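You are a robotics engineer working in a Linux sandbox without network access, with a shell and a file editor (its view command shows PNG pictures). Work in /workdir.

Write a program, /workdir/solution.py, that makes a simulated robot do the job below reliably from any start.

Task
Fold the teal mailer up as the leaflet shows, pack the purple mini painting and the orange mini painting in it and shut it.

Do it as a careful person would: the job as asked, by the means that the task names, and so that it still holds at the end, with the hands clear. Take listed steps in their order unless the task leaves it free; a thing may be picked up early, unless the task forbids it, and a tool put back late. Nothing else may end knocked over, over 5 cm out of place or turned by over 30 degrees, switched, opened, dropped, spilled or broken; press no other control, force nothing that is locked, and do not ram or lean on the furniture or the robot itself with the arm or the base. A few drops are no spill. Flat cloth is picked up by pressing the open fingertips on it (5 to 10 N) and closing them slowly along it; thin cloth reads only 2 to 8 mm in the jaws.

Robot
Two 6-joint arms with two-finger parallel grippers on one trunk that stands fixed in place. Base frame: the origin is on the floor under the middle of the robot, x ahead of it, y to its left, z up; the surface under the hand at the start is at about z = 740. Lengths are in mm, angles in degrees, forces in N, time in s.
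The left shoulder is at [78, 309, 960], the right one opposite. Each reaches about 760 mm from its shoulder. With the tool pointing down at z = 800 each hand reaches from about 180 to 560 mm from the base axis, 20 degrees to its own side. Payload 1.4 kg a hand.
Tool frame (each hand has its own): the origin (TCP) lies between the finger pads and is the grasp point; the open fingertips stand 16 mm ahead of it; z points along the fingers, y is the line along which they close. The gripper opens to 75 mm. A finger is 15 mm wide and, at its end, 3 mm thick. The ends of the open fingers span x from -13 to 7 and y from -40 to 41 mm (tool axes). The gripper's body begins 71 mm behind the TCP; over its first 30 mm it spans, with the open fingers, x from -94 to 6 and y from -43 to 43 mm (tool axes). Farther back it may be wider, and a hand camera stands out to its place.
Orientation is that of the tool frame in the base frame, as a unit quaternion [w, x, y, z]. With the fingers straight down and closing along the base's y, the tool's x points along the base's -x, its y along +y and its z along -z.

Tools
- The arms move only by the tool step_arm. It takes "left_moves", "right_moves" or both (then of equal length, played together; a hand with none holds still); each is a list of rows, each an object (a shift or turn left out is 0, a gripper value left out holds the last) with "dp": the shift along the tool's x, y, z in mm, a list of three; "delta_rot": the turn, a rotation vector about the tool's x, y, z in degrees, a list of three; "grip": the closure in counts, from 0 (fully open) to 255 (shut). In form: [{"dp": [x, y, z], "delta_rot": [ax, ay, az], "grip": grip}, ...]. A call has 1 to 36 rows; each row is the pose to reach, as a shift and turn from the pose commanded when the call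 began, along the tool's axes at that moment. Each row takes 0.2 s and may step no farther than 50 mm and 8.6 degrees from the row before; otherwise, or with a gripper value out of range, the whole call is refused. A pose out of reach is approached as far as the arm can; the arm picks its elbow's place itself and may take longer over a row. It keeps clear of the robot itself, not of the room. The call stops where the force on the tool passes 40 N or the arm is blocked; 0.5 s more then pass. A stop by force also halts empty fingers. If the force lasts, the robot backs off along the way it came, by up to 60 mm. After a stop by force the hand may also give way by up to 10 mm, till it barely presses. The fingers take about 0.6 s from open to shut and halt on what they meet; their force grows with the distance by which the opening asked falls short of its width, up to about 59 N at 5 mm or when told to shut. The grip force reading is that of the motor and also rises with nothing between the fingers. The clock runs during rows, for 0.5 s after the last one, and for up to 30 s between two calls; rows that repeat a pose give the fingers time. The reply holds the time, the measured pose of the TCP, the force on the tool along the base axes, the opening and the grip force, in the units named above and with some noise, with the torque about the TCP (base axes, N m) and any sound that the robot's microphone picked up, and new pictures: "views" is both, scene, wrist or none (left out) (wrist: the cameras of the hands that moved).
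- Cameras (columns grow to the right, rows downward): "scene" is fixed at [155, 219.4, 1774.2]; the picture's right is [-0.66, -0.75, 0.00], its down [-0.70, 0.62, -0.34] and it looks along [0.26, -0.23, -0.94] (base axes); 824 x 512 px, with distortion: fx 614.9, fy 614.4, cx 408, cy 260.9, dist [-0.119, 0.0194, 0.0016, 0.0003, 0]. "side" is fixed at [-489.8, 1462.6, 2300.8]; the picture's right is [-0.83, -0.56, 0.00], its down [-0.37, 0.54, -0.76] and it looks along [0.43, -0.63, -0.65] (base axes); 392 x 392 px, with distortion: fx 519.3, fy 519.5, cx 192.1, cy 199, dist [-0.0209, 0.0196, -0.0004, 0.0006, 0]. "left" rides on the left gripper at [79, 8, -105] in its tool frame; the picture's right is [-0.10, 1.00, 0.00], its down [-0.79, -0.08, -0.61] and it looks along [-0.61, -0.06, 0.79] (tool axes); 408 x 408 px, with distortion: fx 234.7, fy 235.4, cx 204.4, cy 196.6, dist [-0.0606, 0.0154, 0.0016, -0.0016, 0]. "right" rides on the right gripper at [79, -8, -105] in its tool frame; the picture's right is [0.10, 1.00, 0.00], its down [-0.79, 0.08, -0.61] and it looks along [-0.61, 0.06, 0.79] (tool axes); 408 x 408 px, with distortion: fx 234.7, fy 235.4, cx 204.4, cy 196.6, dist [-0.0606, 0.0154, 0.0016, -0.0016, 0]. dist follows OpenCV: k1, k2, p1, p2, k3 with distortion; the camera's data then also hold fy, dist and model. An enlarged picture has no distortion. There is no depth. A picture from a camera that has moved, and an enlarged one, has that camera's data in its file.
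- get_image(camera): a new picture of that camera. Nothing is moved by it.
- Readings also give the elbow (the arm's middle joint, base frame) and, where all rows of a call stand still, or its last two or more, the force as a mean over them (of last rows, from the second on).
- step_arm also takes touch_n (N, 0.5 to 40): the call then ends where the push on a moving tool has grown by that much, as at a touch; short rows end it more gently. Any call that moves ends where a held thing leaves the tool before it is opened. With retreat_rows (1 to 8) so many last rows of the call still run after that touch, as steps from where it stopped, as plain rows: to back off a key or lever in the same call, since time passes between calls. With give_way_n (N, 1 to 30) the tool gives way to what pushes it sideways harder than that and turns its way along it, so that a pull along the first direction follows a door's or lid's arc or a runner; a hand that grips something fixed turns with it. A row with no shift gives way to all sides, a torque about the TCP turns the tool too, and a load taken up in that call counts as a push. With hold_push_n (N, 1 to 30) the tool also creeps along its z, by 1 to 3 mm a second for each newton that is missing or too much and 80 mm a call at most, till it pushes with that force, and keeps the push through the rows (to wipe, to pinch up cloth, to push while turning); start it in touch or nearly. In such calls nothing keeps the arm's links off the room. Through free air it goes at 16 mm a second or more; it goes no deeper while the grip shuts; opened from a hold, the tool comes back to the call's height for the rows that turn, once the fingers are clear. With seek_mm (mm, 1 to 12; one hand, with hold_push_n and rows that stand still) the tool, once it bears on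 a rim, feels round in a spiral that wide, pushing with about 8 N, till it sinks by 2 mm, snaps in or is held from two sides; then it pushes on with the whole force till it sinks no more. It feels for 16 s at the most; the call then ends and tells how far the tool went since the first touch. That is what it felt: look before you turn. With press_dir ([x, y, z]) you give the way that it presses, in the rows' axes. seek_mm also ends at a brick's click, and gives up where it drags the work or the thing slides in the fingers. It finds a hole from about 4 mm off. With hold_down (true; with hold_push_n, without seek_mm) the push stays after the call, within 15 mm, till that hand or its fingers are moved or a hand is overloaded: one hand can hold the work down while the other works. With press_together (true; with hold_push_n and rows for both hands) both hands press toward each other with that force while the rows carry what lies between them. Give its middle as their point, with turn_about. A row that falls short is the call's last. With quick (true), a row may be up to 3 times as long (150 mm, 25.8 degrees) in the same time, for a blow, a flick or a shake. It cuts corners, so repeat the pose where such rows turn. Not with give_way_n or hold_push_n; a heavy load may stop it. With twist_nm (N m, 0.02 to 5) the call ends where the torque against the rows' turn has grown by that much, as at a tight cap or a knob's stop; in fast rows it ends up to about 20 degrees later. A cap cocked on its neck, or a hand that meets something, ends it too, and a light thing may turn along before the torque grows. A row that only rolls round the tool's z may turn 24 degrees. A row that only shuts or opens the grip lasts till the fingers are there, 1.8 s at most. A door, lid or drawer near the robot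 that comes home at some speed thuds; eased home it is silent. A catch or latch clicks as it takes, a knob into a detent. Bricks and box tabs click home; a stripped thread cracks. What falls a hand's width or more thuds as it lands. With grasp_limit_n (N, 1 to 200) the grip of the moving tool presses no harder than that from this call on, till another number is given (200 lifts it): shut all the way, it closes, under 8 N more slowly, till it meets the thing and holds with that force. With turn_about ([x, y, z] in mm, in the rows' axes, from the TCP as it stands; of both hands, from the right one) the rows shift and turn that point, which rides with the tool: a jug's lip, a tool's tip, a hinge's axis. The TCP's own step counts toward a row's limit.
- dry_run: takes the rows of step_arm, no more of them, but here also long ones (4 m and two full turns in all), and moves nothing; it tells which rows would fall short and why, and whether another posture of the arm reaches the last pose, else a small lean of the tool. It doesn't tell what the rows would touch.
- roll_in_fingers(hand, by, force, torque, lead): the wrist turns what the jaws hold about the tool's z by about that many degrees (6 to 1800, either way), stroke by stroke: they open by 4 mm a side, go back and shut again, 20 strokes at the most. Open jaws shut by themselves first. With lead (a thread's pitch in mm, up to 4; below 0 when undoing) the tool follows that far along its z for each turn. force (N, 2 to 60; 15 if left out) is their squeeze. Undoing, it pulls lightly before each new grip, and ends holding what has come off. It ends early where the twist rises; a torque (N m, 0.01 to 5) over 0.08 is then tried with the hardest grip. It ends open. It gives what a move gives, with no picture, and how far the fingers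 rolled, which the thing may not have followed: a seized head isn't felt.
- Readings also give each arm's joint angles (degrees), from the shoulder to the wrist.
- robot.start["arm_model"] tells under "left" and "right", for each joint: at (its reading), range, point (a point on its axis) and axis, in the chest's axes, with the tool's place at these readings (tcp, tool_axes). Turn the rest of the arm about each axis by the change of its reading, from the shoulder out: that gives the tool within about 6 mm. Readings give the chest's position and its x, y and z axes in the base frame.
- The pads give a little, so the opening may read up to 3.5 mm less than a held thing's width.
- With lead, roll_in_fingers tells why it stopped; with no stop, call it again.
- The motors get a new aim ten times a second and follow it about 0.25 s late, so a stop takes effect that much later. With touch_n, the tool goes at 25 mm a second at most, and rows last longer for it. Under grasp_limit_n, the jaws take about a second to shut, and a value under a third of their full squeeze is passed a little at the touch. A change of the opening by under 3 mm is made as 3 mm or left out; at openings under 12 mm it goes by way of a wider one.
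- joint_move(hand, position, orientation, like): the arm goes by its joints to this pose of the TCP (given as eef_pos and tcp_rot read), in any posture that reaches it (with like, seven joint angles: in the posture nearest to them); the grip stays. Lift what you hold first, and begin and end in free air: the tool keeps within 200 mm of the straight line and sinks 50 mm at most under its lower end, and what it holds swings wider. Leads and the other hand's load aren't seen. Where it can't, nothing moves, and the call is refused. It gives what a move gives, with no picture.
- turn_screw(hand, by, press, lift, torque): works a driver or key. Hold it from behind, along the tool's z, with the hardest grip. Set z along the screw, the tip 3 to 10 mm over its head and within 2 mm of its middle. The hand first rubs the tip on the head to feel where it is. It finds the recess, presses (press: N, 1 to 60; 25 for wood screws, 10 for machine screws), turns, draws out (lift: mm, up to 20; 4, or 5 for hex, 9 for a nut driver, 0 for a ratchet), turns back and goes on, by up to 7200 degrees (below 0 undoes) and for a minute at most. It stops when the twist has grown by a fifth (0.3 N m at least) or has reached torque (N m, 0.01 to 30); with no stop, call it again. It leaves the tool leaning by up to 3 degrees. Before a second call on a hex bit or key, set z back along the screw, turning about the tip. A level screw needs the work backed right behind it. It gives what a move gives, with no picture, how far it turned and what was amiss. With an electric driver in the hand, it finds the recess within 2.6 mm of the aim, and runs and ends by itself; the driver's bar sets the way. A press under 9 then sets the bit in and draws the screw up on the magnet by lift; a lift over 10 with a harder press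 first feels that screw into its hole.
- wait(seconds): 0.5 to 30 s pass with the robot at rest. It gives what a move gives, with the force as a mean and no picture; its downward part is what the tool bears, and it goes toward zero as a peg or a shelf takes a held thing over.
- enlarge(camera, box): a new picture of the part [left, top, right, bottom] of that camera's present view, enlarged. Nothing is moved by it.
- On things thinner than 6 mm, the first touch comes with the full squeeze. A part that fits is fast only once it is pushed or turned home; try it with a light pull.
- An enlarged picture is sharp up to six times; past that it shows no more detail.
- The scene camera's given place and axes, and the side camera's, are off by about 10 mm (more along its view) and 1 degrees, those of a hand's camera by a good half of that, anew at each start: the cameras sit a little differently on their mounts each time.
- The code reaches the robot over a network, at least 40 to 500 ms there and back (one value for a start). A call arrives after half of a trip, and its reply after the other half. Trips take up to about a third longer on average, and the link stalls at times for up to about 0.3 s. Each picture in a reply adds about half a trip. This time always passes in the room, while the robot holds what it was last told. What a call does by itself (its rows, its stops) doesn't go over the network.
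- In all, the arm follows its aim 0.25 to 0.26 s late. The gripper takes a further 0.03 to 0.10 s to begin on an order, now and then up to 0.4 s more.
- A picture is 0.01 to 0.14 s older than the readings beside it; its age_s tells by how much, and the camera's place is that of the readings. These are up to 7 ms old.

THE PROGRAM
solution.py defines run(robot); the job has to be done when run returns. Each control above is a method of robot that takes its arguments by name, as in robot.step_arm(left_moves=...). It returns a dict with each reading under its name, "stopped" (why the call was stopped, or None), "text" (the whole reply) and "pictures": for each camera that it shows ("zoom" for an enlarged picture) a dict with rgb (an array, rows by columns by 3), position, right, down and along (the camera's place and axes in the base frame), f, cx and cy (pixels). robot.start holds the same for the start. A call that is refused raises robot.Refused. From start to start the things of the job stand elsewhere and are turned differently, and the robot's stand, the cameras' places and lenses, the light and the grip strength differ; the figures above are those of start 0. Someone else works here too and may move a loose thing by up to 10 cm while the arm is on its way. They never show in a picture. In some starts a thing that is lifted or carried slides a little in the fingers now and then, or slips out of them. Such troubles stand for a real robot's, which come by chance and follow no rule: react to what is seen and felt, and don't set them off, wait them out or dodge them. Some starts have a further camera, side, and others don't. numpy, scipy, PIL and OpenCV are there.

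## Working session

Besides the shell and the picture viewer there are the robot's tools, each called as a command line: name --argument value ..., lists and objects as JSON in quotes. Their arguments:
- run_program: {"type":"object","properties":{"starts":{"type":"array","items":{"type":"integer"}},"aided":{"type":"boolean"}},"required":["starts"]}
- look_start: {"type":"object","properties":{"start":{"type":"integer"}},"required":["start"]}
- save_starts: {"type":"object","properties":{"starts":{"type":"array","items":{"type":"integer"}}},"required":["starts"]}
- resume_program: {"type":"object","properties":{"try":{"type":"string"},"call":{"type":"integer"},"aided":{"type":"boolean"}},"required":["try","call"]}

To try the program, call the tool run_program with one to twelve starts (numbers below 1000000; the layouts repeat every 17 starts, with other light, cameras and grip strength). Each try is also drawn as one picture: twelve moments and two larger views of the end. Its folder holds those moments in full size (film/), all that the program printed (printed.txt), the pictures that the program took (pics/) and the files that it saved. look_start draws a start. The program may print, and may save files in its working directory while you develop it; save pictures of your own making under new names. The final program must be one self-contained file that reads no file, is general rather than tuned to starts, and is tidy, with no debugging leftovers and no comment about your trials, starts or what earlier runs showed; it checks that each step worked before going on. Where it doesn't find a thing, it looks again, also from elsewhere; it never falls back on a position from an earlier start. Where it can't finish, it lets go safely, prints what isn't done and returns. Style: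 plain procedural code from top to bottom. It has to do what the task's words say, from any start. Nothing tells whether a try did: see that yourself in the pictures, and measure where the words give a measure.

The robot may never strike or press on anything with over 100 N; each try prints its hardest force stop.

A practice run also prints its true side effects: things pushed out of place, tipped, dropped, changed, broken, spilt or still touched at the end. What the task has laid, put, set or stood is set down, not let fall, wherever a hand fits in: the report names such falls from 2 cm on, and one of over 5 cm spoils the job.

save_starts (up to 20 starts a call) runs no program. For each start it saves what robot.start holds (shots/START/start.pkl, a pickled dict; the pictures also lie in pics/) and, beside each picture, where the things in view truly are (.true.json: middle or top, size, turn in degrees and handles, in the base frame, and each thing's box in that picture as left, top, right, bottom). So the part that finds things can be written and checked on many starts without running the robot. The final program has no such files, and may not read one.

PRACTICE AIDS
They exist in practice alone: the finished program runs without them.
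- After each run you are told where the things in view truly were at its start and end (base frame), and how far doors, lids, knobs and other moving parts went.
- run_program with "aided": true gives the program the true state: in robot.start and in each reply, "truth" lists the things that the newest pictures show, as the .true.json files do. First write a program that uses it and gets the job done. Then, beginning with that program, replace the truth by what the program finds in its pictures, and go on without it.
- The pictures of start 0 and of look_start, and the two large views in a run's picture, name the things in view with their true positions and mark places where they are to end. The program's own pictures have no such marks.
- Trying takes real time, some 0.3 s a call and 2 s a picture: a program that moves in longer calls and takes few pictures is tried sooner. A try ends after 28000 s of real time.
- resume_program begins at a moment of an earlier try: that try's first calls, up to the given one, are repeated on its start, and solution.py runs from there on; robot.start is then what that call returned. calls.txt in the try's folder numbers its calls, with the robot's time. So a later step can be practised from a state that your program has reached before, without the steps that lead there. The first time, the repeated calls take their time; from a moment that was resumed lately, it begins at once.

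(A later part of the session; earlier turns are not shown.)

```bash
cd /workdir/runs; for s in 8; do echo "#### $s"; sed 's/\[[0-9]*:F[^]]*\]/./g' 074_start$s/log.txt | grep -v " seen box\|== ck" | sed 's/LBE=90 LFE=90//; s/RBE=90 RFE=90//' | cut -c1-170 ; done
```

```text
#### 8
===== finding the mailer real 51 cpu 9 {'near': np.float64(140.0), 'far': np.float64(650.0), 'right': np.float64(-495.0)}
===== laying the purple painting aside real 70 cpu 10 
===== laying the orange painting aside real 88 cpu 10 
   t144 l [-110.3  122.6    1.4] e[-12.1  -0.7   1.4] o0.0/37.2 r [109.2 121.1   0.1] e[13.5 -2.5  0.1] o0.0/41.1
  slid ((-97, 122), (97, 122)) 13 [350.  20. -90.] [335.9  66.9 -98.8]
   t165 l [-104.7  125.4    2.6] e[-8.2  3.7  2.6] o0.0/37.3 r [112.2 123.1  -1.1] e[14.7  1.5 -1.1] o0.0/40.3
  slid ((-97, 122), (97, 122)) 13 [350.  20. -90.] [343.3  31.4 -94.1]
   t183 l [-107.8  124.8    2. ] e[-10.5   3.3   2. ] o0.0/37.2 r [109.3 119.   -1.6] e[12.6 -2.6 -1.6] o0.0/40.4
  slid ((-97, 122), (97, 122)) 13 [350.  20. -90.] [347.6  22.6 -91.6]
===== laying the blank out real 147 cpu 13 
  see [349.3  24.  -91.6] {'back': 0, 'right back ear': 1}
   t229 r [80.1 80.2  0.9] e[-0.1  0.2 -2.1] o52.8/10.8
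   t243 r [80.6 78.3  1.4] e[ 0.4 -1.7 -1.6] o49.2/8.4
  T243 pinch box [352.0, 24.0, 742.0] -92.0 0 RBE=37
  see [348.5  26.  -91.3] {'back': 0, 'right back ear': 14}
  >> stopped in row 9 (right hand): the held thing left the tool; the commanded pose is now the measured one
   t276 r [95.6 90.5 15.8] e[-2.1 -1.5  6.3] o2.5/21.8
  T276 grip box [353.0, 42.0, 742.0] -91.0 0 RBE=30
   t288 r [97.8 63.6 33.2] e[ 0.  -6.8 -1.9] o2.5/22.2
  T288 held box [353.0, 42.0, 741.0] -92.0 0 BW=51 RBE=31
  T294 rest box [355.0, 43.0, 742.0] -91.0 0 BW=24 RBE=18
  see [352.6  45.4 -90.8] {'back': 24, 'right back ear': 18}
   t324 r [73.8 99.   3.4] e[ 0.8  0.9 -1.8] o75.0/0.0
  T324 in box [355.0, 43.0, 741.0] -91.0 0 BW=24 RBE=21
...........   t343 r [80.7 55.3 43.4] e[ 7.7  2.1 -5.8] o75.0/0.1 l [-22.2 -11.5   5.4] e[-0.2 -1.5  2.4] o0.0/37.1
  T343 held box [353.0, 43.0, 741.0] -92.0 0 BW=97 L=-4 RBE=19 RLW=-13
  T354 rest box [353.0, 43.0, 741.0] -92.0 0 BW=50 RBE=19
  see [350.9  45.3 -91.4] {'back': 50, 'right back ear': 19}
===== lifting the back wall real 295 cpu 15 
  see [350.7  45.9 -91.5] {'front': -2, 'back': 50, 'right back ear': 19}
  see [390.8  21.7 -90.6] {'front': -1, 'back': 49}
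   t414 r [ 72.1 -52.6   2.1] e[-0.9 -0.6 -0.9] o58.0/10.4
   t434 r [ 74.5 -51.8   2.8] e[ 1.5  0.1 -0.2] o57.8/9.0
  T434 pinch box [397.0, 20.0, 741.0] -90.0 0 BW=48 FW=44 RBE=19
  see [394.3  22.4 -89.8] {'front': 18, 'back': 48, 'right back ear': 19}
   t475 r [  68.7 -104.7   -0.4] e[ 1.1  4.5 -2.4] o75.0/0.0
  T475 in box [398.0, 20.0, 741.0] -90.0 0 BW=48 FW=20 RBE=19 RFE=28
.....................   t508 r [ 82.8 -37.7  12.8] e[ 12.8 -17.4 -19.1] o75.0/0.2 l [-24.   38.2   6.9] e[1.  8.2 3.9] o0.0/41.0
  T508 held box [410.0, 15.0, 741.0] -82.0 0 BW=48 FW=93 RBE=19 RFE=10
  T519 rest box [410.0, 15.0, 741.0] -82.0 0 BW=47 FW=60 RBE=19 RFE=10
  see [407.3  17.  -81.7] {'front': 61, 'back': 46, 'right back ear': 21}
   t563 r [ 68.8 -96.6  36.3] e[-1.5 -3.8 -0.9] o75.0/0.0
  T563 in box [410.0, 15.0, 741.0] -82.0 0 BW=47 FW=60 RBE=19 RFE=10
.................  >> stopped in row 1 (left hand): the force on the tool passed its limit at 40 N (the readings are from after the stop); the commanded pose is now the m
trying again, as a move was cut short: stopped in row 1 (left hand): the force on the tool passed its limit at 40 N (the readings are from after the stop); the commanded 
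  see [432.3  23.5 -73. ] {'front': 65, 'back': 46, 'right back ear': 20}
   t633 r [ 69.2 -94.7  36.6] e[-2.  -4.1 -3.1] o75.0/0.1
  T633 in box [436.0, 20.0, 741.0] -73.0 0 BW=47 FW=66 RBE=18 RFE=8
................   t657 r [ 70.3 -26.   30.9] e[ 0.3 -5.7 -1. ] o75.0/0.1 l [-25.5  32.4   5.8] e[-0.5  2.4  2.8] o0.0/36.8
  T657 held box [436.0, 20.0, 741.0] -73.0 0 BW=47 FW=137 LFE=-5 RBE=18 RFE=-5
  T668 rest box [436.0, 20.0, 741.0] -73.0 0 BW=47 FW=81 RBE=18
  see [434.2  24.2 -72.7] {'front': 80, 'back': 46, 'right back ear': 18}
===== folding the front wall up real 602 cpu 22 
  see [433.8  24.4 -72.6] {'back': 46, 'right back ear': 18}
  see [365.2  16.3 -89.3] {'front': 80, 'back': 44}
   t728 r [103.5 139.2  49. ] e[-0.5 -1.3 -3.1] o0.0/41.1
  T728 in box [367.0, 14.0, 742.0] -90.0 0 BW=44 FW=79 RBE=18
...........   t754 r [ 61.5 -26.9  70.4] e[ 3.1 -0.3  2.3] o0.0/40.7 l [-144.   -38.8    4.2] e[2.  1.2 1.2] o0.0/41.0
  T754 held box [367.0, 14.0, 742.0] -90.0 0 BW=102 FW=79 LBE=-5 L=9 RBE=-5
  T764 rest box [367.0, 14.0, 742.0] -90.0 0 BW=80 FW=79
  see [364.3  16.5 -89.7] {'back': 80, 'right back ear': 3}
===== folding the back wall up real 685 cpu 23 
  see [364.1  16.4 -89.7] {'front': 81, 'back': 80, 'right back ear': 3, 'right front ear': 1}
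.........  T814 rest box [367.0, 14.0, 741.0] -90.0 0 BW=63 FW=79 RBE=83
..........  T841 rest box [367.0, 14.0, 741.0] -90.0 0 BW=63 FW=67 RBE=83 RFE=90
  see [363.9  16.3 -89.5] {'front': 73, 'back': 63, 'right back ear': 82, 'right front ear': 88}
===== folding the right ears in real 776 cpu 25 
  see [364.3  16.3 -89.3] {'front': 68, 'back': 64, 'left back ear': -1, 'left front ear': -1}
.........  T908 rest box [367.0, 14.0, 742.0] -90.0 0 BW=60 FW=67 LBE=93 RBE=83 RFE=90
.........  T934 rest box [367.0, 14.0, 742.0] -90.0 0 BW=60 FW=68 LBE=93 LFE=95 RBE=83 RFE=90
  see [364.7  16.5 -89.3] {'front': 68, 'back': 61, 'left back ear': 91, 'left front ear': 91}
===== folding the left ears in real 872 cpu 28 
  see [363.9  15.9 -89.6] {'front': 70, 'back': 61}
   t986 r [ 88.7  46.5 117.7] e[-0.4  1.4 -0.9] o0.0/41.1
  T986 held box [364.0, 12.0, 744.0] -90.0 3 BW=92 FW=92 LBE=93 LFE=95 L=4 RBE=83 RFE=90
  see [361.2  15.2 -89.4] {'front': 83, 'back': 80}
   t1022 l [-78.7  66.4 152.8] e[ 0.1 -0.7 -2.1] o2.2/32.7
  T1022 tipped box [360.0, 14.0, 753.0] -89.0 7 BW=84 FW=82 LBE=93 LFE=94 LOW=7 RBE=83 RFE=90
..........   t1042 r [ 62.  -14.8  89.5] e[ 3.8  0.2 -2.2] o57.5/0.0
  T1042 passed box [358.0, 15.0, 741.0] -90.0 0 BW=83 FW=81 LBE=93 LFE=94 LOW=7 RBE=106 RFE=102 RIW=12 ROW=92 RWTp=35
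.........   t1054 r [ 68.6 -10.9  23.1] e[ 1.3 -0.9 -1.1] o25.5/1.3
  T1054 rolled box [358.0, 14.0, 741.0] -89.0 0 BW=85 FW=83 LBE=93 LFE=94 LOW=7 L=9 RBE=89 RFE=89 RIW=85 ROW=89 RWTp=82
   t1060 r [ 85.2 -11.4  22.1] e[ 0.2 -3.4  1.1] o9.2/26.5
  T1060 squeezed box [359.0, 13.0, 741.0] -89.0 0 BW=86 FW=82 LBE=93 LFE=94 LOW=7 L=8  RIW=108 ROW=90 RWTp=73
  >> heard: click, click
   t1072 r [ 82.2 -24.9  66.9] e[-2.  -1.4 -0.1] o0.0/39.3
  T1072 pressed box [359.0, 13.0, 741.0] -89.0 0 BW=87 FW=88 LBE=93 LFE=94 LOW=7 L=6  RIW=93 ROW=90 RWTp=87
  T1080 rest box [359.0, 13.0, 741.0] -89.0 0 BW=88 FW=88 LBE=93 LFE=94 LOW=7  RIW=93 ROW=90 RWTp=86
  see [359.9  16.4 -88.7] {}
===== locking the right side real 1076 cpu 29 
  see [358.4  14.5 -87.9] {}
   t1120 r [ 79.8  67.1 151.3] e[ 1.   0.1 -3.6] o2.5/32.5
  T1120 tipped box [361.0, 9.0, 754.0] -88.0 7 BW=88 FW=88 LBE=93 LFE=94  RIW=93 ROW=90 RWTp=86
..........   t1140 l [-62.5 -13.1  89.5] e[-4.4  1.9 -2.1] o57.5/0.1
  T1140 passed box [360.0, 7.0, 742.0] -88.0 0 BW=88 FW=88 LBE=93 LFE=94 LIW=12 LOW=90 LWTp=38  RIW=93 ROW=90 RWTp=86
.........   t1152 l [-63.4 -10.3  25.3] e[ 3.8 -0.2  1.1] o25.5/1.5
  T1152 rolled box [361.0, 9.0, 741.0] -89.0 0 BW=89 FW=88 LBE=89 LFE=89 LIW=63 LOW=89 LWTp=98  RIW=93 ROW=90 RWTp=86
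   t1158 l [-84.2 -10.3  24.3] e[ 0.8 -2.3  3.3] o9.2/23.4
  T1158 squeezed box [361.0, 9.0, 741.0] -89.0 0 BW=89 FW=88  LIW=108 LOW=90 LWTp=72  RIW=93 ROW=90 RWTp=86
  >> heard: click, click
   t1167 l [-81.  -20.4  69.7] e[2.2 1.9 2.7] o0.0/38.8
  T1167 pressed box [361.0, 9.0, 741.0] -89.0 0 BW=89 FW=89  LIW=98 LOW=90 LWTp=82  RIW=93 ROW=90 RWTp=86
  T1174 rest box [361.0, 9.0, 741.0] -89.0 0 BW=89 FW=89  LIW=98 LOW=90 LWTp=82  RIW=93 ROW=90 RWTp=86
  see [359.7  11.  -88.8] {}
===== locking the left side real 1220 cpu 30 
  see [359.1  11.8 -89.1] {}
  see [ 380.    21.8 -127.9] {}
  in hand (array([   6.2,   -4.4, -740. ]), np.float64(179.60931590174118), np.float64(3.809963393575638))
  in_box (array([   8.6,   -4.7, -740. ]), np.float64(179.9638035159194), np.float64(2.3068278515709637))
  T1250 packed box [383.0, 19.0, 741.0] -129.0 0 BW=90 FW=89  LIW=98 LOW=90 LWTp=82  RIW=93 ROW=90 RWTp=86
  packed True
===== packing the purple painting real 1278 cpu 31 
  see [ 380.5   21.4 -127.7] {}
  in hand (array([   9.7,   -3.9, -740. ]), np.float64(179.9183669690159), np.float64(1.66649249226392))
  in_box (array([   9.9,   -4.8, -740. ]), np.float64(180.07784522559018), np.float64(2.047604392800657))
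  T1292 packed box [383.0, 19.0, 741.0] -129.0 0 BW=90 FW=89  LIW=98 LOW=90 LWTp=82  RIW=93 ROW=90 RWTp=86
  packed True
===== packing the orange painting real 1310 cpu 31 
  see [ 379.9   22.  -128.4] {'lid': -1, 'flap': 1, 'right wing': 1, 'left wing': 3}
  see [364.9  19.7 -90.1] {}
............   t1354 r [ 39.5  39.8 125.5] e[2.2 1.5 4.5] o0.0/40.8
  T1354 held box [367.0, 17.0, 742.0] -90.0 0 BW=90 FW=89  LIW=98 LOW=90 LWTp=82  RIW=93 RLW=158 ROW=90 RWTp=86
  T1359 rest box [367.0, 17.0, 742.0] -90.0 0 BW=90 FW=89  LIW=98 LOW=90 LWTp=82  RIW=93 RLW=92 ROW=90 RWTp=86
..........   t1381 r [ 26.9  13.7 159.3] e[ 1.9 -0.7 -2.6] o0.0/40.8
  T1381 held box [367.0, 17.0, 742.0] -90.0 0 BW=90 FW=89  LIW=98 LOW=90 LWTp=82  RIW=93 RLW=92 ROW=90 RWTp=86 TF=112
  T1385 rest box [367.0, 17.0, 742.0] -90.0 0 BW=90 FW=89  LIW=98 LOW=90 LWTp=82  RIW=93 RLW=92 ROW=90 RWTp=86 TF=65
  see [364.4  19.  -90.4] {'lid': -1, 'flap': 65, 'right wing': 91, 'left wing': -2}
............   t1435 l [-37.7  41.  121.6] e[-0.7  2.   0.6] o0.0/40.7
  T1435 held box [366.0, 17.0, 741.0] -91.0 0 BW=90 FW=90  LIW=98 LLW=156 LOW=90 LWTp=82 L=-5  RIW=93 RLW=92 ROW=90 RWTp=86 TF=65
  T1440 rest box [366.0, 17.0, 742.0] -91.0 0 BW=89 FW=90  LIW=98 LLW=91 LOW=90 LWTp=82 L=-5  RIW=93 RLW=92 ROW=90 RWTp=86 TF=65
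  see [362.9   6.9 -91.1] {'lid': -2, 'flap': 65, 'right wing': 90, 'left wing': 97}
===== folding the wings and the flap in real 1570 cpu 34 
  see [361.7   7.2 -90.5] {'lid': -3}
   t1474 l [ -7.7  61.9 173.9] e[0.3 0.4 8.9] o36.0/1.3
  T1474 astride box [365.0, 4.0, 741.0] -91.0 0 BW=89 FW=90  LIW=98 LLW=91 LOW=90 LWTp=82  RIW=90 RLW=92 ROW=90 RWTp=89 TF=105
.........   t1485 l [ -7.  -14.1 113.6] e[ 1.  -6.3 -3.8] o36.0/2.6
  T1485 54 box [365.0, 4.0, 741.0] -91.0 0 BW=91 FW=90  LIW=98 LLW=91 LOW=90 LWTp=82 L=58  RIW=90 RLW=92 ROW=90 RWTp=89 TF=108
..   t1488 l [ -7.2 -17.6  98.5] e[ 0.8 -5.1 -2.1] o37.5/2.3
  T1488 66 box [365.0, 4.0, 741.0] -91.0 0 BW=91 FW=90  LIW=98 LLW=91 LOW=90 LWTp=82 L=70  RIW=90 RLW=92 ROW=90 RWTp=89 TF=106
...   t1493 l [ -7.9 -41.3  81.3] e[ 0.1  0.5 -0.2] o55.0/0.1
  T1493 83 box [365.0, 4.0, 741.0] -91.0 0 BW=91 FW=90  LIW=98 LLW=91 LOW=90 LWTp=82 L=82  RIW=90 RLW=92 ROW=90 RWTp=89 TF=96
  T1500 rest box [365.0, 4.0, 741.0] -91.0 0 BW=91 FW=90  LIW=98 LLW=91 LOW=90 LWTp=82 L=82  RIW=90 RLW=92 ROW=90 RWTp=89 TF=96
  see [361.8   6.1 -90.1] {'lid': 93}
   t1526 r [  4.1 -44.2  62.3] e[ 4.1  1.8 -5.7] o0.0/41.3
  T1526 pressed box [365.0, 4.0, 741.0] -91.0 0 BW=91 FW=89  LIW=98 LLW=91 LOW=90 LWTp=82 L=91  RIW=90 RLW=92 ROW=90 RWTp=89 TF=88
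  T1530 rest box [365.0, 4.0, 741.0] -91.0 0 BW=91 FW=89  LIW=98 LLW=91 LOW=90 LWTp=82 L=91  RIW=90 RLW=92 ROW=90 RWTp=89 TF=88
===== shutting the lid real 1653 cpu 35 
the mailer is folded, packed and shut
```

```bash
cd /workdir/runs; for s in 0 2 8; do echo "## $s"; awk '/in box.*FW=/{getline; print}' 074_start$s/log.txt | head -3 | cut -c1-700; done; ls 074_start0; ls 074_start0/pics | wc -l
```

```text
## 0
[16:F1.1 e2,-1,-0][25:F1.2 e2,1,-1][35:F1.8 e4,-1,-5][44:F2.3 e4,-2,-5][44:F2.6 e4,-1,-4][53:F3.0 e5,-3,-6][53:F3.3 e5,-2,-5][62:F3.9 e6,-6,-8][62:F4.3 e6,-3,-7][62:F4.6 e6,-3,-7][72:F4.5 e7,2,-6][81:F4.2 e9,3,-6][90:F3.7 e8,4,-5][100:F3.3 e7,2,-4][109:F2.7 e5,2,-3][118:F2.5 e4,-4,-7][127:F2.4 e4,-10,-11][137:F2.6 e5,-16,-12][146:F3.5 e5,-22,-13]   t469 r [ 75.4 -41.7  19.6] e[  5.4 -21.4 -12.3] o74.9/1.6 l [-23.8  39.4   5.2] e[1.2 9.4 2.2] o0.0/39.8
[55:F0.9 e3,2,-1][62:F1.0 e2,-0,-2][68:F1.2 e2,-2,-3][74:F1.5 e2,-2,-3][81:F1.9 e2,-3,-3][88:F2.4 e2,-4,-3][94:F3.0 e3,-4,-4][100:F3.5 e3,-3,-4][107:F4.4 e2,-7,-6][114:F4.4 e3,-7,-9][120:F4.5 e3,-9,-10][126:F4.0 e5,-9,-13][133:F4.3 e5,-13,-11][140:F4.0 e7,-18,-16][146:F4.6 e7,-20,-13]   t550 r [ 76.7 -39.7  19. ] e[  6.7 -19.4 -12.9] o74.9/1.1 l [-23.7  37.1   5.3] e[1.3 7.1 2.3] o0.0/42.4
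[59:F0.9 e1,2,0][65:F0.9 e1,-0,-1][71:F1.2 e0,-2,-2][78:F1.6 e0,-3,-3][84:F2.1 e0,-4,-3][90:F2.6 e-0,-3,-3][96:F3.1 e-0,-3,-3][102:F3.6 e1,-3,-4][109:F4.3 e-1,-8,-7][109:F4.5 e1,-6,-7][115:F5.3 e0,-8,-6][121:F6.0 e-1,-10,-8][127:F6.7 e-1,-14,-9][127:F6.0 e4,-6,-10][134:F5.9 e4,-6,-7][140:F5.3 e6,-14,-15][146:F5.5 e6,-17,-12]   t632 r [ 75.5 -37.2  18. ] e[  5.5 -16.8 -13.9] o74.9/1.4 l [-22.2  37.    5.2] e[2.8 7.  2.2] o0.0/41.3
## 2
[16:F1.4 e1,-2,-2][25:F1.7 e2,0,-2][35:F2.0 e4,1,-4][44:F2.4 e5,-1,-5][53:F2.9 e5,-4,-8][53:F3.3 e6,-3,-7][53:F3.6 e6,-2,-6][62:F4.1 e7,-5,-8][62:F4.5 e7,-3,-7][62:F4.6 e7,-1,-6][72:F4.3 e8,5,-3][81:F4.0 e6,4,-4][90:F3.5 e7,3,-4][100:F3.4 e6,0,-4][109:F3.5 e4,-1,-2][118:F3.9 e3,-7,-7][127:F4.0 e4,-10,-10][137:F3.7 e5,-14,-13][146:F3.3 e7,-20,-16]   t519 r [ 77.5 -39.9  15.7] e[  7.5 -19.6 -16.2] o75.0/0.4 l [-23.8  39.3   6.2] e[1.2 9.3 3.2] o0.0/37.0
[57:F1.0 e2,1,-0][63:F1.0 e2,1,-1][70:F1.0 e2,-0,-1][76:F1.3 e2,-2,-2][82:F1.6 e1,-3,-3][89:F2.2 e1,-4,-4][95:F3.0 e2,-5,-4][102:F3.4 e2,-3,-4][108:F4.2 e1,-5,-4][114:F5.0 e-0,-8,-6][121:F5.6 e-0,-8,-6][127:F5.1 e0,-5,-7][133:F4.7 e1,-5,-7][140:F4.8 e0,-7,-5][146:F5.6 e0,-9,-3]   t594 r [ 70.5 -28.8  28.7] e[ 0.5 -8.4 -3.2] o74.8/0.1 l [-24.1  31.6   6.1] e[0.9 1.6 3.1] o0.0/36.8
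[51:F0.9 e-1,-4,-4][60:F1.0 e-1,-2,-4][70:F1.2 e0,-0,-5][79:F1.0 e2,-3,-6][88:F0.6 e1,-3,-5][98:F0.6 e0,1,-3][107:F0.8 e0,3,-1][116:F1.1 e-1,3,-0][125:F0.7 e5,-1,-4][135:F0.7 e4,1,-1][144:F1.2 e5,3,2]   t686 r [ 62.8 -24.6  69.8] e[4.4 2.1 1.7] o0.0/37.4 l [-145.1  -40.7    4.3] e[ 0.9 -0.7  1.3] o0.0/42.1
## 8
[18:F1.3 e1,-0,-2][27:F1.4 e2,2,-2][36:F1.6 e4,1,-3][45:F1.9 e5,-1,-5][55:F2.4 e6,-4,-7][55:F2.9 e6,-3,-7][55:F3.2 e7,-3,-6][64:F3.8 e6,-6,-9][64:F4.1 e7,-3,-7][64:F4.3 e7,-1,-5][73:F4.0 e6,4,-2][82:F3.8 e6,2,-3][91:F3.5 e6,2,-2][100:F3.1 e4,2,-1][109:F3.2 e3,-1,-1][119:F3.8 e4,-9,-8][128:F5.3 e3,-12,-5][128:F6.8 e3,-12,-6][128:F7.1 e4,-11,-9][137:F6.1 e10,-9,-14][146:F5.2 e13,-18,-19]   t508 r [ 82.8 -37.7  12.8] e[ 12.8 -17.4 -19.1] o75.0/0.2 l [-24.   38.2   6.9] e[1.  8.2 3.9] o0.0/41.0
[61:F0.8 e0,2,1][67:F0.8 e0,0,2][73:F0.7 e-0,0,1][79:F1.0 e-0,-2,0][85:F1.7 e0,-5,0][85:F2.0 e1,-3,0][91:F2.4 e1,-2,1][97:F2.7 e1,-1,0][104:F2.9 e1,-1,0][110:F3.8 e1,-4,-0][116:F5.1 e-0,-10,-6][116:F6.0 e-0,-9,-7][116:F5.5 e3,-2,-7][122:F5.6 e3,-4,-5][128:F5.8 e3,-7,-7][134:F6.2 e2,-12,-9][140:F6.8 e2,-13,-8]  >> stopped in row 1 (left hand): the force on the tool passed its limit at 40 N (the readings are from after the stop); the commanded pose is now the measured one
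[65:F0.7 e2,3,1][71:F0.4 e2,3,2][77:F0.2 e0,1,0][82:F0.3 e0,-0,0][88:F0.9 e0,-4,-0][94:F1.5 e-0,-3,-1][100:F2.1 e-1,-3,-1][106:F2.6 e0,-3,-1][111:F3.7 e-2,-7,-4][111:F4.5 e-0,-5,-4][117:F5.0 e-2,-4,-4][123:F5.1 e0,-3,-4][129:F4.7 e1,-2,-5][134:F4.9 e1,-4,-3][140:F5.0 e1,-4,-3][146:F5.8 e0,-6,-1]   t657 r [ 70.3 -26.   30.9] e[ 0.3 -5.7 -1. ] o75.0/0.1 l [-25.5  32.4   5.8] e[-0.5  2.4  2.8] o0.0/36.8
calls.txt
ck.pkl
film
film.png
loc001.pkl
loc002.pkl
loc003.pkl
loc004.pkl
loc005.pkl
loc006.pkl
loc007.pkl
loc008.pkl
loc009.pkl
loc010.pkl
loc011.pkl
loc012.pkl
loc013.pkl
loc014.pkl
loc015.pkl
loc016.pkl
loc017.pkl
loc018.pkl
log.txt
pics
printed.txt
solution.py
152
```

```bash
cd /workdir/runs/074_start11; ls pics | grep -v json | tr '\n' ' '; grep -n "enlarge" calls.txt | cut -c1-120 | tail; cat ../../dev/mont.py
```

```text
000_left.png 000_right.png 000_scene.png 000_side.png 002_left.png 003_right.png 004_scene.png 007_left.png 009_left.png 012_left.png 014_left.png 017_left.png 019_left.png 022_left.png 024_left.png 027_left.png 031_right.png 033_right.png 036_right.png 038_right.png 041_right.png 043_right.png 046_right.png 048_right.png 051_right.png 055_left.png 056_right.png 057_scene.png 058_right.png 059_scene.png 061_right.png 062_right.png 063_right.png 066_right.png 082_right.png 083_right.png 084_scene.png 086_right.png 087_right.png 088_scene.png 090_right.png 091_right.png 093_right.png 107_right.png 109_right.png 112_right.png 114_right.png 128_right.png 132_right.png 134_right.png 152_zoom.png 158_right.png 168_zoom.png 172_zoom.png 176_zoom.png 179_right.png 193_zoom.png 207_zoom.png 213_zoom.png 216_right.png 219_right.png 231_right.png 233_right.png 251_zoom.png 258_right.png 276_zoom.png 294_zoom.png 300_zoom.png 304_right.png 316_right.png 344_right.png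 358_right.png 141:141 243.7 s enlarge
144:144 256.0 s enlarge
148:148 261.8 s enlarge
163:163 293.9 s enlarge
176:176 313.5 s enlarge
181:181 323.9 s enlarge
215:215 406.0 s enlarge
238:238 449.4 s enlarge
255:255 477.4 s enlarge
260:260 487.4 s enlarge
import sys,cv2,numpy as np
out=sys.argv[1];cols=int(sys.argv[2]);w=int(sys.argv[3]);fs=sys.argv[4:]
ims=[]
for f in fs:
    im=cv2.imread(f);s=w/im.shape[1];im=cv2.resize(im,None,fx=s,fy=s,interpolation=cv2.INTER_AREA if s<1 else cv2.INTER_CUBIC)[:,:w]
    cv2.putText(im,f.split('/')[-1][:-4],(4,16),0,.5,(0,0,255),1);ims.append(im)
h=max(i.shape[0] for i in ims)
ims=[np.pad(i,((0,h-i.shape[0]),(0,w-i.shape[1]),(0,0))) for i in ims]
while len(ims)%cols: ims.append(ims[0]*0)
cv2.imwrite(out,np.vstack([np.hstack(ims[i:i+cols]) for i in range(0,len(ims),cols)]))
```

```bash
cd /workdir/dev; cat clr.py; cat fake.py; cat fk.py
```

```text
import glob
exec(''.join(open(f).read() for f in sorted(glob.glob('/workdir/dev/src/*.py'))))
from scipy.spatial import cKDTree
np.set_printoptions(precision=0,suppress=True,linewidth=200)
def _box(x0,x1,y0,y1,z0,z1,s=5):
    g=np.stack(np.meshgrid(*[np.linspace(a,b,max(2,int((b-a)/s)+1)) for a,b in((x0,x1),(y0,y1),(z0,z1))],indexing='ij'),-1)
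    m=np.ones(g.shape[:3],bool);m[1:-1,1:-1,1:-1]=0;return g[m]
ZS=[-60,-50,-47,-40,-30,-20,-10,0,16]
_F=np.vstack([_box(np.interp(z,ZS,[-95,-95,-95,-73,-55,-42,-31,-20,-3]),7,0,np.interp(z,ZS,[23,23,21,17,13,9.5,7,5,2.5]),z,z,2.5) for z in np.arange(16,-60,-2.)])
def _caps(a,b,r):
    L=np.linalg.norm(b-a);d=(b-a)/L;u=unit(np.cross(d,vec(.3,.5,.8)));v=np.cross(d,u)
    return np.array([a+d*s+r*(u*cos(t)+v*sin(t)) for s in np.arange(0,L+1,8) for t in range(0,360,15)])
_B=np.vstack([_box(-95,7,-43,43,-84,-56),_caps(vec(-44,0,-84),vec(-44,0,-200),29),_box(-95,-70,-15,15,-105,-84)])
_C=np.vstack([_caps(vec(-16,0,-119),vec(75,0,-119),5),_box(72,99,-20,20,-132,-104)])
def cloud(h,w,width):
    R=w['axes'];p=w['point']-R@w['tip'];q,m=arm_joints(h,p,R);_,_,A,J=arm_pose(h,q)
    f=np.vstack([_F+(0,width/2,0),(_F+(0,width/2,0))*(1,-1,1)])
    tipm=f[:,2]>6
    return {'tip':f[tipm]@R.T+p,'fin':f[~tipm]@R.T+p,'body':_B@R.T+p,'cam':_C@R.T+p,'arm':np.vstack([_caps(J[4]+unit(J[4]-J[3])*30,J[3],42),_caps(J[3],J[2],38),_caps(J[4],J[4]+96*A[4],33),_caps(J[4]+95*A[4],J[4]+96*A[4],16)])},q,m
def pdist(P,name,fr):
    L=(P-fr[1])@fr[0];c=vec(*PANELS[name][3]);n=np.roll(c,-1,0);e=n-c
    t=np.clip((((L[:,None,:2]-c)*e).sum(2))/(e*e).sum(1),0,1);d=np.linalg.norm(L[:,None,:2]-c-t[...,None]*e,axis=2).min(1)
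    x,y=L[:,0,None],L[:,1,None]
    ins=(((c[:,1]>y)!=(n[:,1]>y))&(x<c[:,0]+(y-c[:,1])*e[:,0]/(e[:,1]+1e-9))).sum(1)%2==1
    return np.hypot(np.where(ins,0,d),np.maximum(abs(L[:,2]-1.5)-1.5,0)).min()
def ab(n): return ''.join(w[0] for w in n.split()).upper() if ' ' in n else n
def clear(tag,folds,lim=10,**hands):
    fr=panel_frames(S['place'],folds);out=[];cl={}
    for h,w in hands.items():
        c,q,m=cloud(h,w,w['width'] or 0);cl[h]=np.vstack(list(c.values()));o=[f'{h[0]} m{m:.0f}']
        if m<3: o.append(str(q))
        for part,P in c.items():
            if part!='tip' and P[:,2].min()-TABLE<lim and part!='fin' or part=='fin' and P[:,2].min()-TABLE<4: o.append(f'{part}/table {P[:,2].min()-TABLE:.0f}')
            if part=='tip': continue
            b=P[(P[:,2]>800)&(P[:,2]<930)]
            if len(b) and b[:,0].min()<175 and part!='arm': o.append(f'{part}/beam x{b[:,0].min():.0f}')
            Pn=P[np.linalg.norm(P-at(0,0,50),axis=1)<330]
            for n in fr:
                if not len(Pn): break
                d=pdist(Pn,n,fr[n])
                if d<(lim if part!='fin' else lim*.4): o.append(f'{part}/{ab(n)} {d:.0f}')
        if h=='right' and cl[h][:,1].min()<-390: o.append('ymin %.0f'%cl[h][:,1].min())
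        out.append(' '.join(o))
    if len(cl)==2:
        d=cKDTree(cl['left']).query(cl['right'])[0].min();out.append('hands %.0f'%d)
    print(tag,' | '.join(out))
S.update(place=vec(370,20,-90),left=dict(zero=np.zeros(6)),right=dict(zero=np.zeros(6)))
X,Y=vec(0,-1,0),vec(1,0,0)
"""run step code without physics: reports IK limits"""
from clr import *
import clr,sys
class Fake:
    def step_arm(s,**k):
        r=dict(S['reply'],text='',stopped=None)
        for h in SIDE:
            if h+'_moves' in k:
                p,R=S[h]['command'];q=Rotation.from_matrix(R).as_quat();r[h+'_eef_pos']=p;r[h+'_tcp_rot']=[q[3],*q[:3]]
                pr=np.zeros(3);rr=np.eye(3)
                for row in k[h+'_moves']:
                    if 'grip' in row: r[h+'_opening']=max(75*(1-row['grip']/255),s.stop)
                    d=np.linalg.norm(vec(*row['dp'])-pr);a=np.linalg.norm(rotvec(rr.T@rot(row['delta_rot'])));pr=vec(*row['dp']);rr=rot(row['delta_rot'])
                    if d>50 or a>8.6: print('  ROW too long',h,round(d),round(a,1),s.where())
        return r
    def where(s):
        f=sys._getframe();o=[]
        while f: o.append('%s:%d'%(f.f_code.co_name,f.f_lineno));f=f.f_back
        return [x for x in o if not x.startswith(('where','step_arm','send','move','<','ma'))][:2]
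    def wait(s,seconds): return S['reply']
    stop=58
    start={h+k:v for h in SIDE for k,v in(('_eef_pos',[300,280*SIDE[h],950]),('_tcp_rot',[0,0,1,0]),('_opening',75))}
clr.locate=lambda *a,**k:None;clr.settle=lambda *a:None;clr.DBG=lambda *a:None;clr.ZOOM=clr.DBG2=lambda *a:None;clr.true_tip=lambda h:clr.here(h)["point"]
_ma=clr.motor_aim;LOW={}
def ma(h,tcp,axes,push,tip):
    q=_ma(h,tcp,axes,push,tip);m=min(arm_joints(h,tcp,axes)[1],arm_joints(h,*arm_pose(h,q)[:2])[1]+2)
    k=(h,*S['robot'].where())
    if m<3 and m<LOW.get(k,(9,))[0]: LOW[k]=(round(m),q.round())
    return q
clr.motor_aim=ma
def trial(f,places=((300,20,-90),(350,20,-90),(430,30,-90))):
    for p in places:
        begin(Fake());S['place']=vec(*p);S['table']=dict(near=p[0]-135,far=p[0]+300,right=-450);LOW.clear()
        try: f()
        except Trouble as e: print(p,'TROUBLE',e,__import__('traceback').format_exc().split('\n')[-5:-3])
        print(p,LOW)
from fake import *
import time,sys
clr.rep=clr.truth=clr.peek=clr.ck=clr.SEEN=lambda *a:None
Fake.stop=2.5
def full(): return {'front':89,'back':90,**{f'{h} {e} ear':90 for h in SIDE for e in ('front','back')},**side_folds(90,180,'left'),**side_folds(90,180,'right')}
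def st(folds):
    S['folds']=folds
    for h in SIDE: S[h]['pose']=read_pose(h)
def drag():
    for b,e in ((40,20),(52,35)):
        p=S['place'];st({'back':b,'right back ear':e});look('right');shift_mailer(vec(430 if p[0]>360 else 393,30,-90));S['place']=p
def front():
    st({'back':46,'right back ear':25});look('right');Fake.stop=58;start_front_wall();Fake.stop=2.5;look('right');crease_front_wall();look('right');shift_mailer(folding_place())
def back():
    st({'back':46,'right back ear':25,'front':82});look('right');crease_back_wall();look('right')
def walls():
    st({'back':62,'front':62,**{f'{h} {e} ear':90 for h in SIDE for e in ('front','back')}});look('right');right_walls();look('right');roll_side('right')
def ear():
    st({});look('right');Fake.stop=50;lift_back_ear();Fake.stop=2.5;look('right');start_back_wall();look('right');stand_back_wall();look('right')
P=lambda *xs:[(x,y,-90) for x,y in xs]
for f,ps in ((ear,P((295,0),(350,20),(380,45))),(drag,P((295,0),(350,45),(375,20))),(front,P((386,0),(400,45),(436,20))),(back,P((358,0),(366,20),(374,42))),(walls,P((358,0),(374,42)))):
    if len(sys.argv)<2 or f.__name__ in sys.argv: print('==',f.__name__);trial(f,ps)
```

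```bash
cd /workdir/runs; python3 ../dev/mont.py /tmp/m.png 3 520 074_start11/pics/251_zoom.png 074_start11/pics/258_right.png 074_start11/pics/276_zoom.png 074_start11/pics/294_zoom.png $(ls 074_start0/pics/*zoom.png | sed -n '9,10p')
```

```text
(no output)
```

View /tmp/m.png

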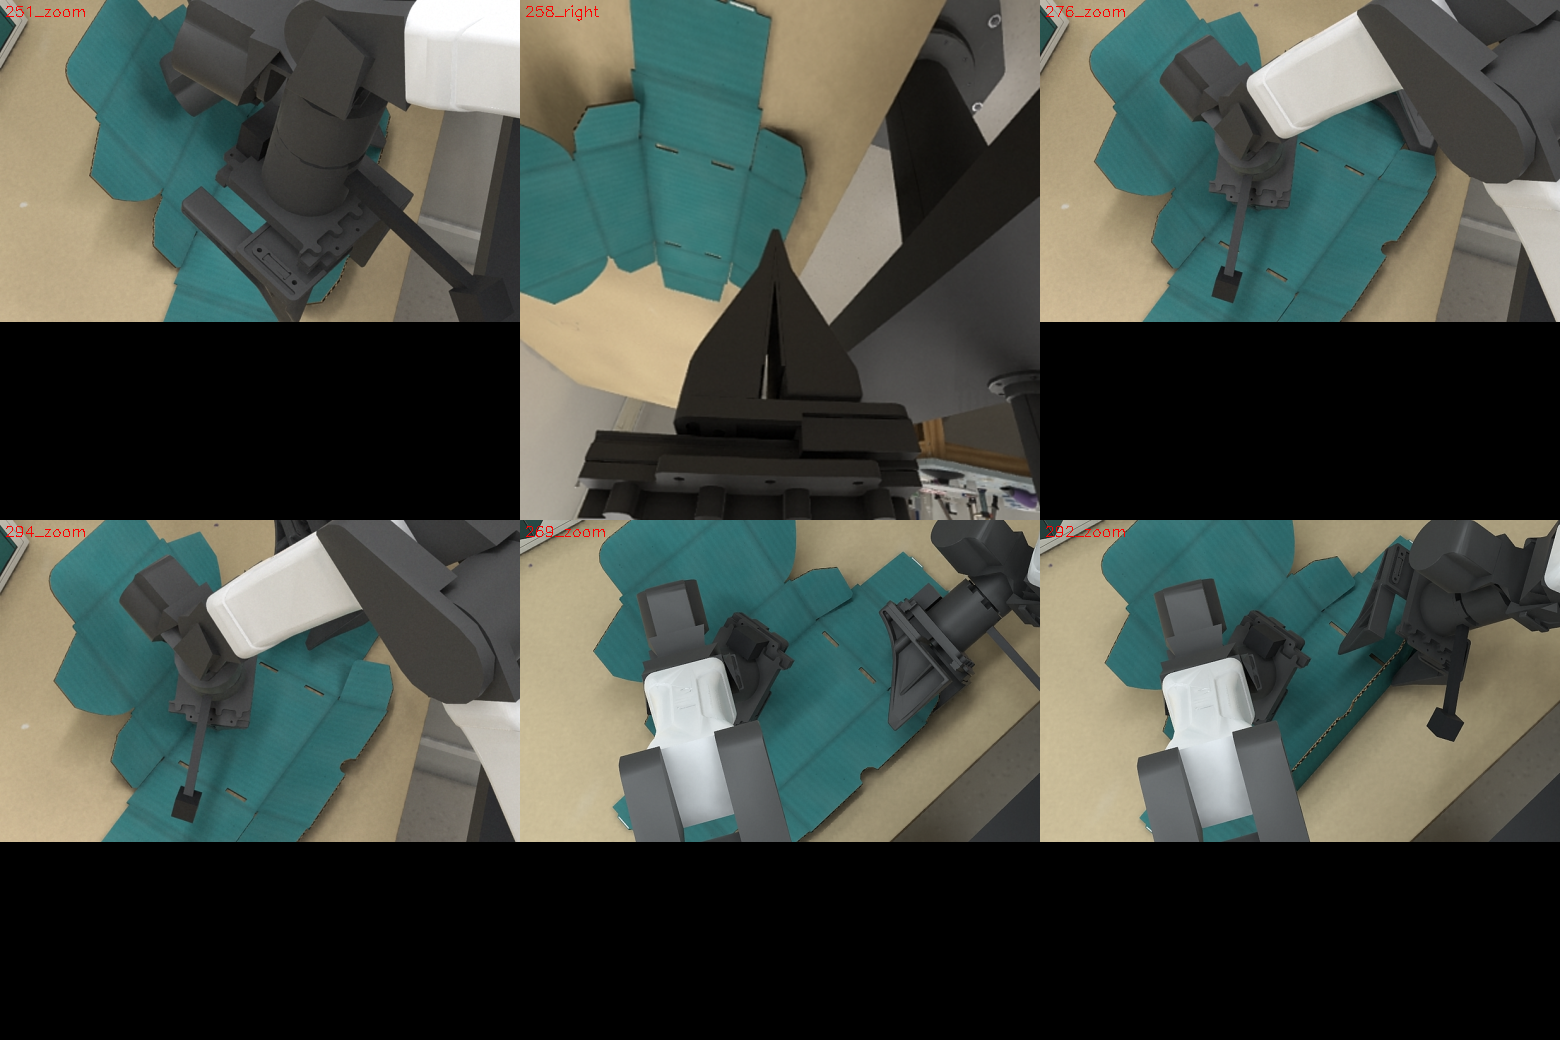

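View /workdir/runs/074_start6/film.png

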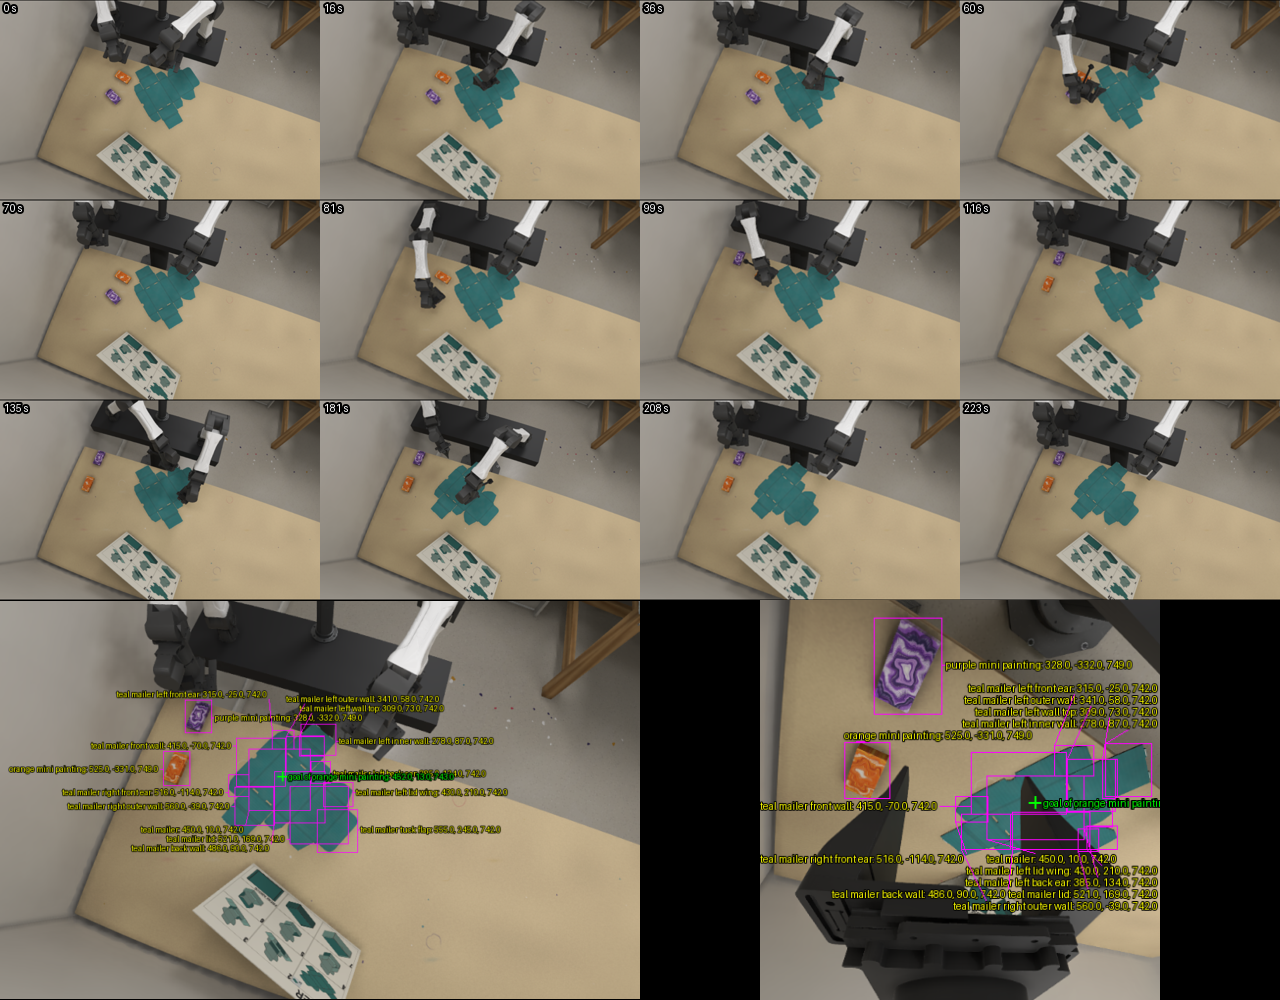

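```bash
cd /workdir/runs/074_start6; ls pics | grep -v json | tr '\n' ' ' | tail -c 500; echo; sed -n 84,130p calls.txt | cut -c1-100 | paste - - - ; cd ../../dev; grep -l "drag\|slide" e*.py d*.py g*.py o*.py | head -20
```

```text
_right.png 040_right.png 043_right.png 045_right.png 047_right.png 050_right.png 054_left.png 055_right.png 056_scene.png 057_right.png 058_scene.png 059_right.png 060_right.png 061_scene.png 063_right.png 081_right.png 082_right.png 083_right.png 084_right.png 086_right.png 103_right.png 105_right.png 107_right.png 110_right.png 119_right.png 120_scene.png 122_right.png 135_right.png 138_right.png 140_right.png 153_right.png 154_scene.png 167_right.png 168_scene.png 181_right.png 182_scene.png 
84 116.5 s step_arm	85 116.5 s get_image	86 117.5 s step_arm
87 117.6 s get_image	88 122.1 s step_arm	89 122.1 s get_image
90 123.7 s step_arm	91 123.7 s get_image	92 124.8 s step_arm
93 125.6 s step_arm	94 126.3 s step_arm	95 127.1 s step_arm
96 129.1 s step_arm	97 131.9 s step_arm	98 135.1 s step_arm
99 135.1 s get_image	100 135.3 s get_image	101 137.0 s step_arm
102 137.1 s get_image	103 138.2 s step_arm	104 138.9 s step_arm
105 139.7 s step_arm	106 140.5 s step_arm	107 142.4 s step_arm
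108 145.2 s step_arm	109 146.4 s step_arm	110 147.8 s step_arm
111 149.2 s step_arm	112 150.2 s step_arm	113 152.4 s step_arm
114 152.4 s get_image	115 157.5 s step_arm	116 157.5 s get_image
117 159.0 s step_arm	118 159.1 s get_image	119 160.1 s step_arm
120 161.0 s step_arm	121 161.8 s step_arm	122 162.5 s step_arm
123 164.5 s step_arm	124 171.7 s step_arm	125 174.8 s step_arm
126 176.0 s step_arm	127 177.2 s step_arm	128 178.2 s step_arm
129 180.3 s step_arm	130 180.4 s get_image	
```

```bash
cd /workdir/dev; for f in e1 e2 e3 e4; do echo "## $f"; head -c 1500 $f.py; done; ls ../runs | head -30 | tr '\n' ' '
```

```text
## e1
def run(robot):
    init(robot)
    Dn=A(0,0,-1)
    RL=tool(Dn+0.35*V(1,0,0),V(-1,0,0)); RL=tool(Dn+0.35*V(1,0,0),A(0.5,1,0))
    RR=tool(Dn,V(-1,0,0))
    print(ik('left',*meas('left')),G.r['left_joint angles'],ik('right',*meas('right')),G.r['right_joint angles'])
    move(left=(P(0,0,80),RL,255),right=(P(245,0,80),RR,255))
    move(left=(P(0,0,40),RL),right=(P(245,0,40),RR))
    for z in (30,25,20,15,10,5,0):
        move(left=(P(0,0,z),RL),right=(P(245,0,z+3),RR))
    look(P(120,0,0))
    robot.get_image(camera='right');robot.get_image(camera='left')
    for x in (230,220,210):
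        move(right=(P(x,0,5),RR))
    look(P(120,0,0))
    for z in (15,25,35,45):
        move(right=(P(210,0,z),RR))
        look(P(120,0,0))
## e2
def run(robot):
    init(robot)
    out=[]
    for x0,y0 in [(225,170),(300,170),(380,170),(225,240),(300,240),(380,240),(225,310),(300,310),(380,310),(260,360)]:
        r=robot.enlarge(camera='scene',box=[x0,y0,x0+137,y0+85]);out.append(r['pictures']['zoom'])
    rng=np.random.default_rng(1)
    log=[]
    Dn=A(0,0,-1)
    for h in ('right','left'):
        k=0
        home=G.cmd[h]
        for it in range(3000):
            if k>=32: break
            p=P(rng.uniform(-170,170),rng.uniform(-120,120),rng.uniform(50,150))
            if h=='right' and p[1]>200 or h=='left' and p[1]<-30: continue
            R=rv([rng.uniform(-35,35),rng.uniform(-35,35),0])@rv([0,0,-SIDE[h]*35+rng.uniform(-100,100)])@np.diag([-1.,1,-1])
            p0,Ra=G.cmd[h]
            if np.linalg.norm(vr(Ra.T@R))>90: continue
            if min(ik(h,p0+(p-p0)*t,Ra@rv(vr(Ra.T@R)*t))[1] for t in np.linspace(0,1,10))<6: continue
            k+=1
            r=move(**{h:(p,R,255 if k%2 else 0)},views='wrist',quiet=True,hold=2)
            log.append(dict(h=h,cmd=G.cmd[h],r={k:v for k,v in r.items() if k!='text'}))
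            for j in range(4):
                d=rng.normal(size=3)*(6 if j<2 else 12);p2=p+d;R2=rv(rng.normal(size=3)*3)@R
                if ik(h,p2,R2)[1]<7: continue
                r=move(**{h:(p2,R2)},quiet=True)
                log.append(dict(h=h,cmd=G.cmd[h],r={k:v for k,v in r.items() if k!='text'}))
        move(**{h:(P(0,0,150)+A(0,SIDE[h]*150,0),home[1])})
        move(**{h:(A(300,SI## e3
def run(robot):
    init(robot)
    RL=tool(lean(V(-1,0,0),25),A(0.5,1,0))
    RR=tool(lean(V(1,0,0),20),V(-1,0,0))
    G.tip['right']=A(2,-37.5,16)
    move(left=(P(0,0,60),RL,255),right=(P(235,0,60),RR,0))
    move(left=(P(0,0,15),RL),right=(P(235,0,15),RR));settle('left','right')
    move(left=(P(0,0,-10),RL),right=(P(235,0,-2),RR),step=5)
    snap('right')
    for x in (228,221,214,207):
        move(right=(P(x,0,-1),RR),step=4)
    snap('right')
    for x,z in ((207,3),(207,7),(206,12),(200,20),(190,25),(170,30)):
        move(right=(P(x,0,z),RR),step=3)
        snap('right')
    look(P(120,0,0))
## e4
def run(robot):
    init(robot)
    RL=tool(lean(V(-1,.35,0),45),V(-1,0,0))
    o=V(0,-1,0);X=30
    def arc(a,r,n=0): a=np.radians(a);return P(X,-56.5-r*np.cos(a)-n*np.sin(a),1.5+r*np.sin(a)-n*np.cos(a))
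    def inw(a): return unit(arc(a,0)-arc(a,1))
    H=P(-50,-20,0)
    for k,(ln,F) in enumerate(((7,4),(7,7),(14,5))):
        RR=tool(unit(lean(o,ln)-.2*V(1,0,0)),o)
        if ik('right',P(45,-130,30),RR)[1]<0: RR=tool(RR[:,2],-o)
        G.tip['right']=A(7,37.5*np.sign(RR[:,1]@o),16)
        if k==0:
            move(left=(H+A(0,0,60),RL,255),right=(P(X,-124,60),RR,0))
            move(left=(H+A(0,0,10),RL),right=(P(X,-124,8),RR));settle('left','right')
            move(left=(H+A(0,0,4),RL,None,(0,0,-2)),step=3)
            move(left=(H+A(0,0,4),RL,None,(0,0,-12)+o*1))
        else:
            move(right=(P(X,-124,20),RR));move(right=(P(X,-124,8),RR));settle('right')
        move(right=(P(X,-124,0),RR,None,(0,0,-1.5)),step=3)
        z0=loc(tipof('right'))[2]
        move(right=(P(X,-118,z0),RR,None,-o*F+A(0,0,-1.5)),step=2)
        snap('right')
        for z in (0,3,6,10):
            move(right=(P(X,-118,z0+z),RR,None,-o*F),step=1)
            snap('right')
        if G.T['front wall']['now']>4: break
    else: return
    for a in (15,25,35,45):
        move(right=(arc(a,62),RR,None,inw(a)*F),step=3)
        snap('right')
    move(right=(arc(45,62),RR));move(right=(arc(45,85),RR),step=5);snap('right')
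    robot.wait(seconds=3);snap('right')
    move(right=(P(X,-135,5)002_start0 003_start0 004_start0 005_start0 006_start0 007_start0 008_start0 009_start0 010_start0 011_start0 012_start0 013_start0 014_start0 015_start0 016_start0 017_start0 018_start0 019_start0 020_start0 021_start0 022_start0 023_start0 024_start0 025_start0 026_start0 027_start11 027_start13 027_start8 028_start11 029_start11 
```

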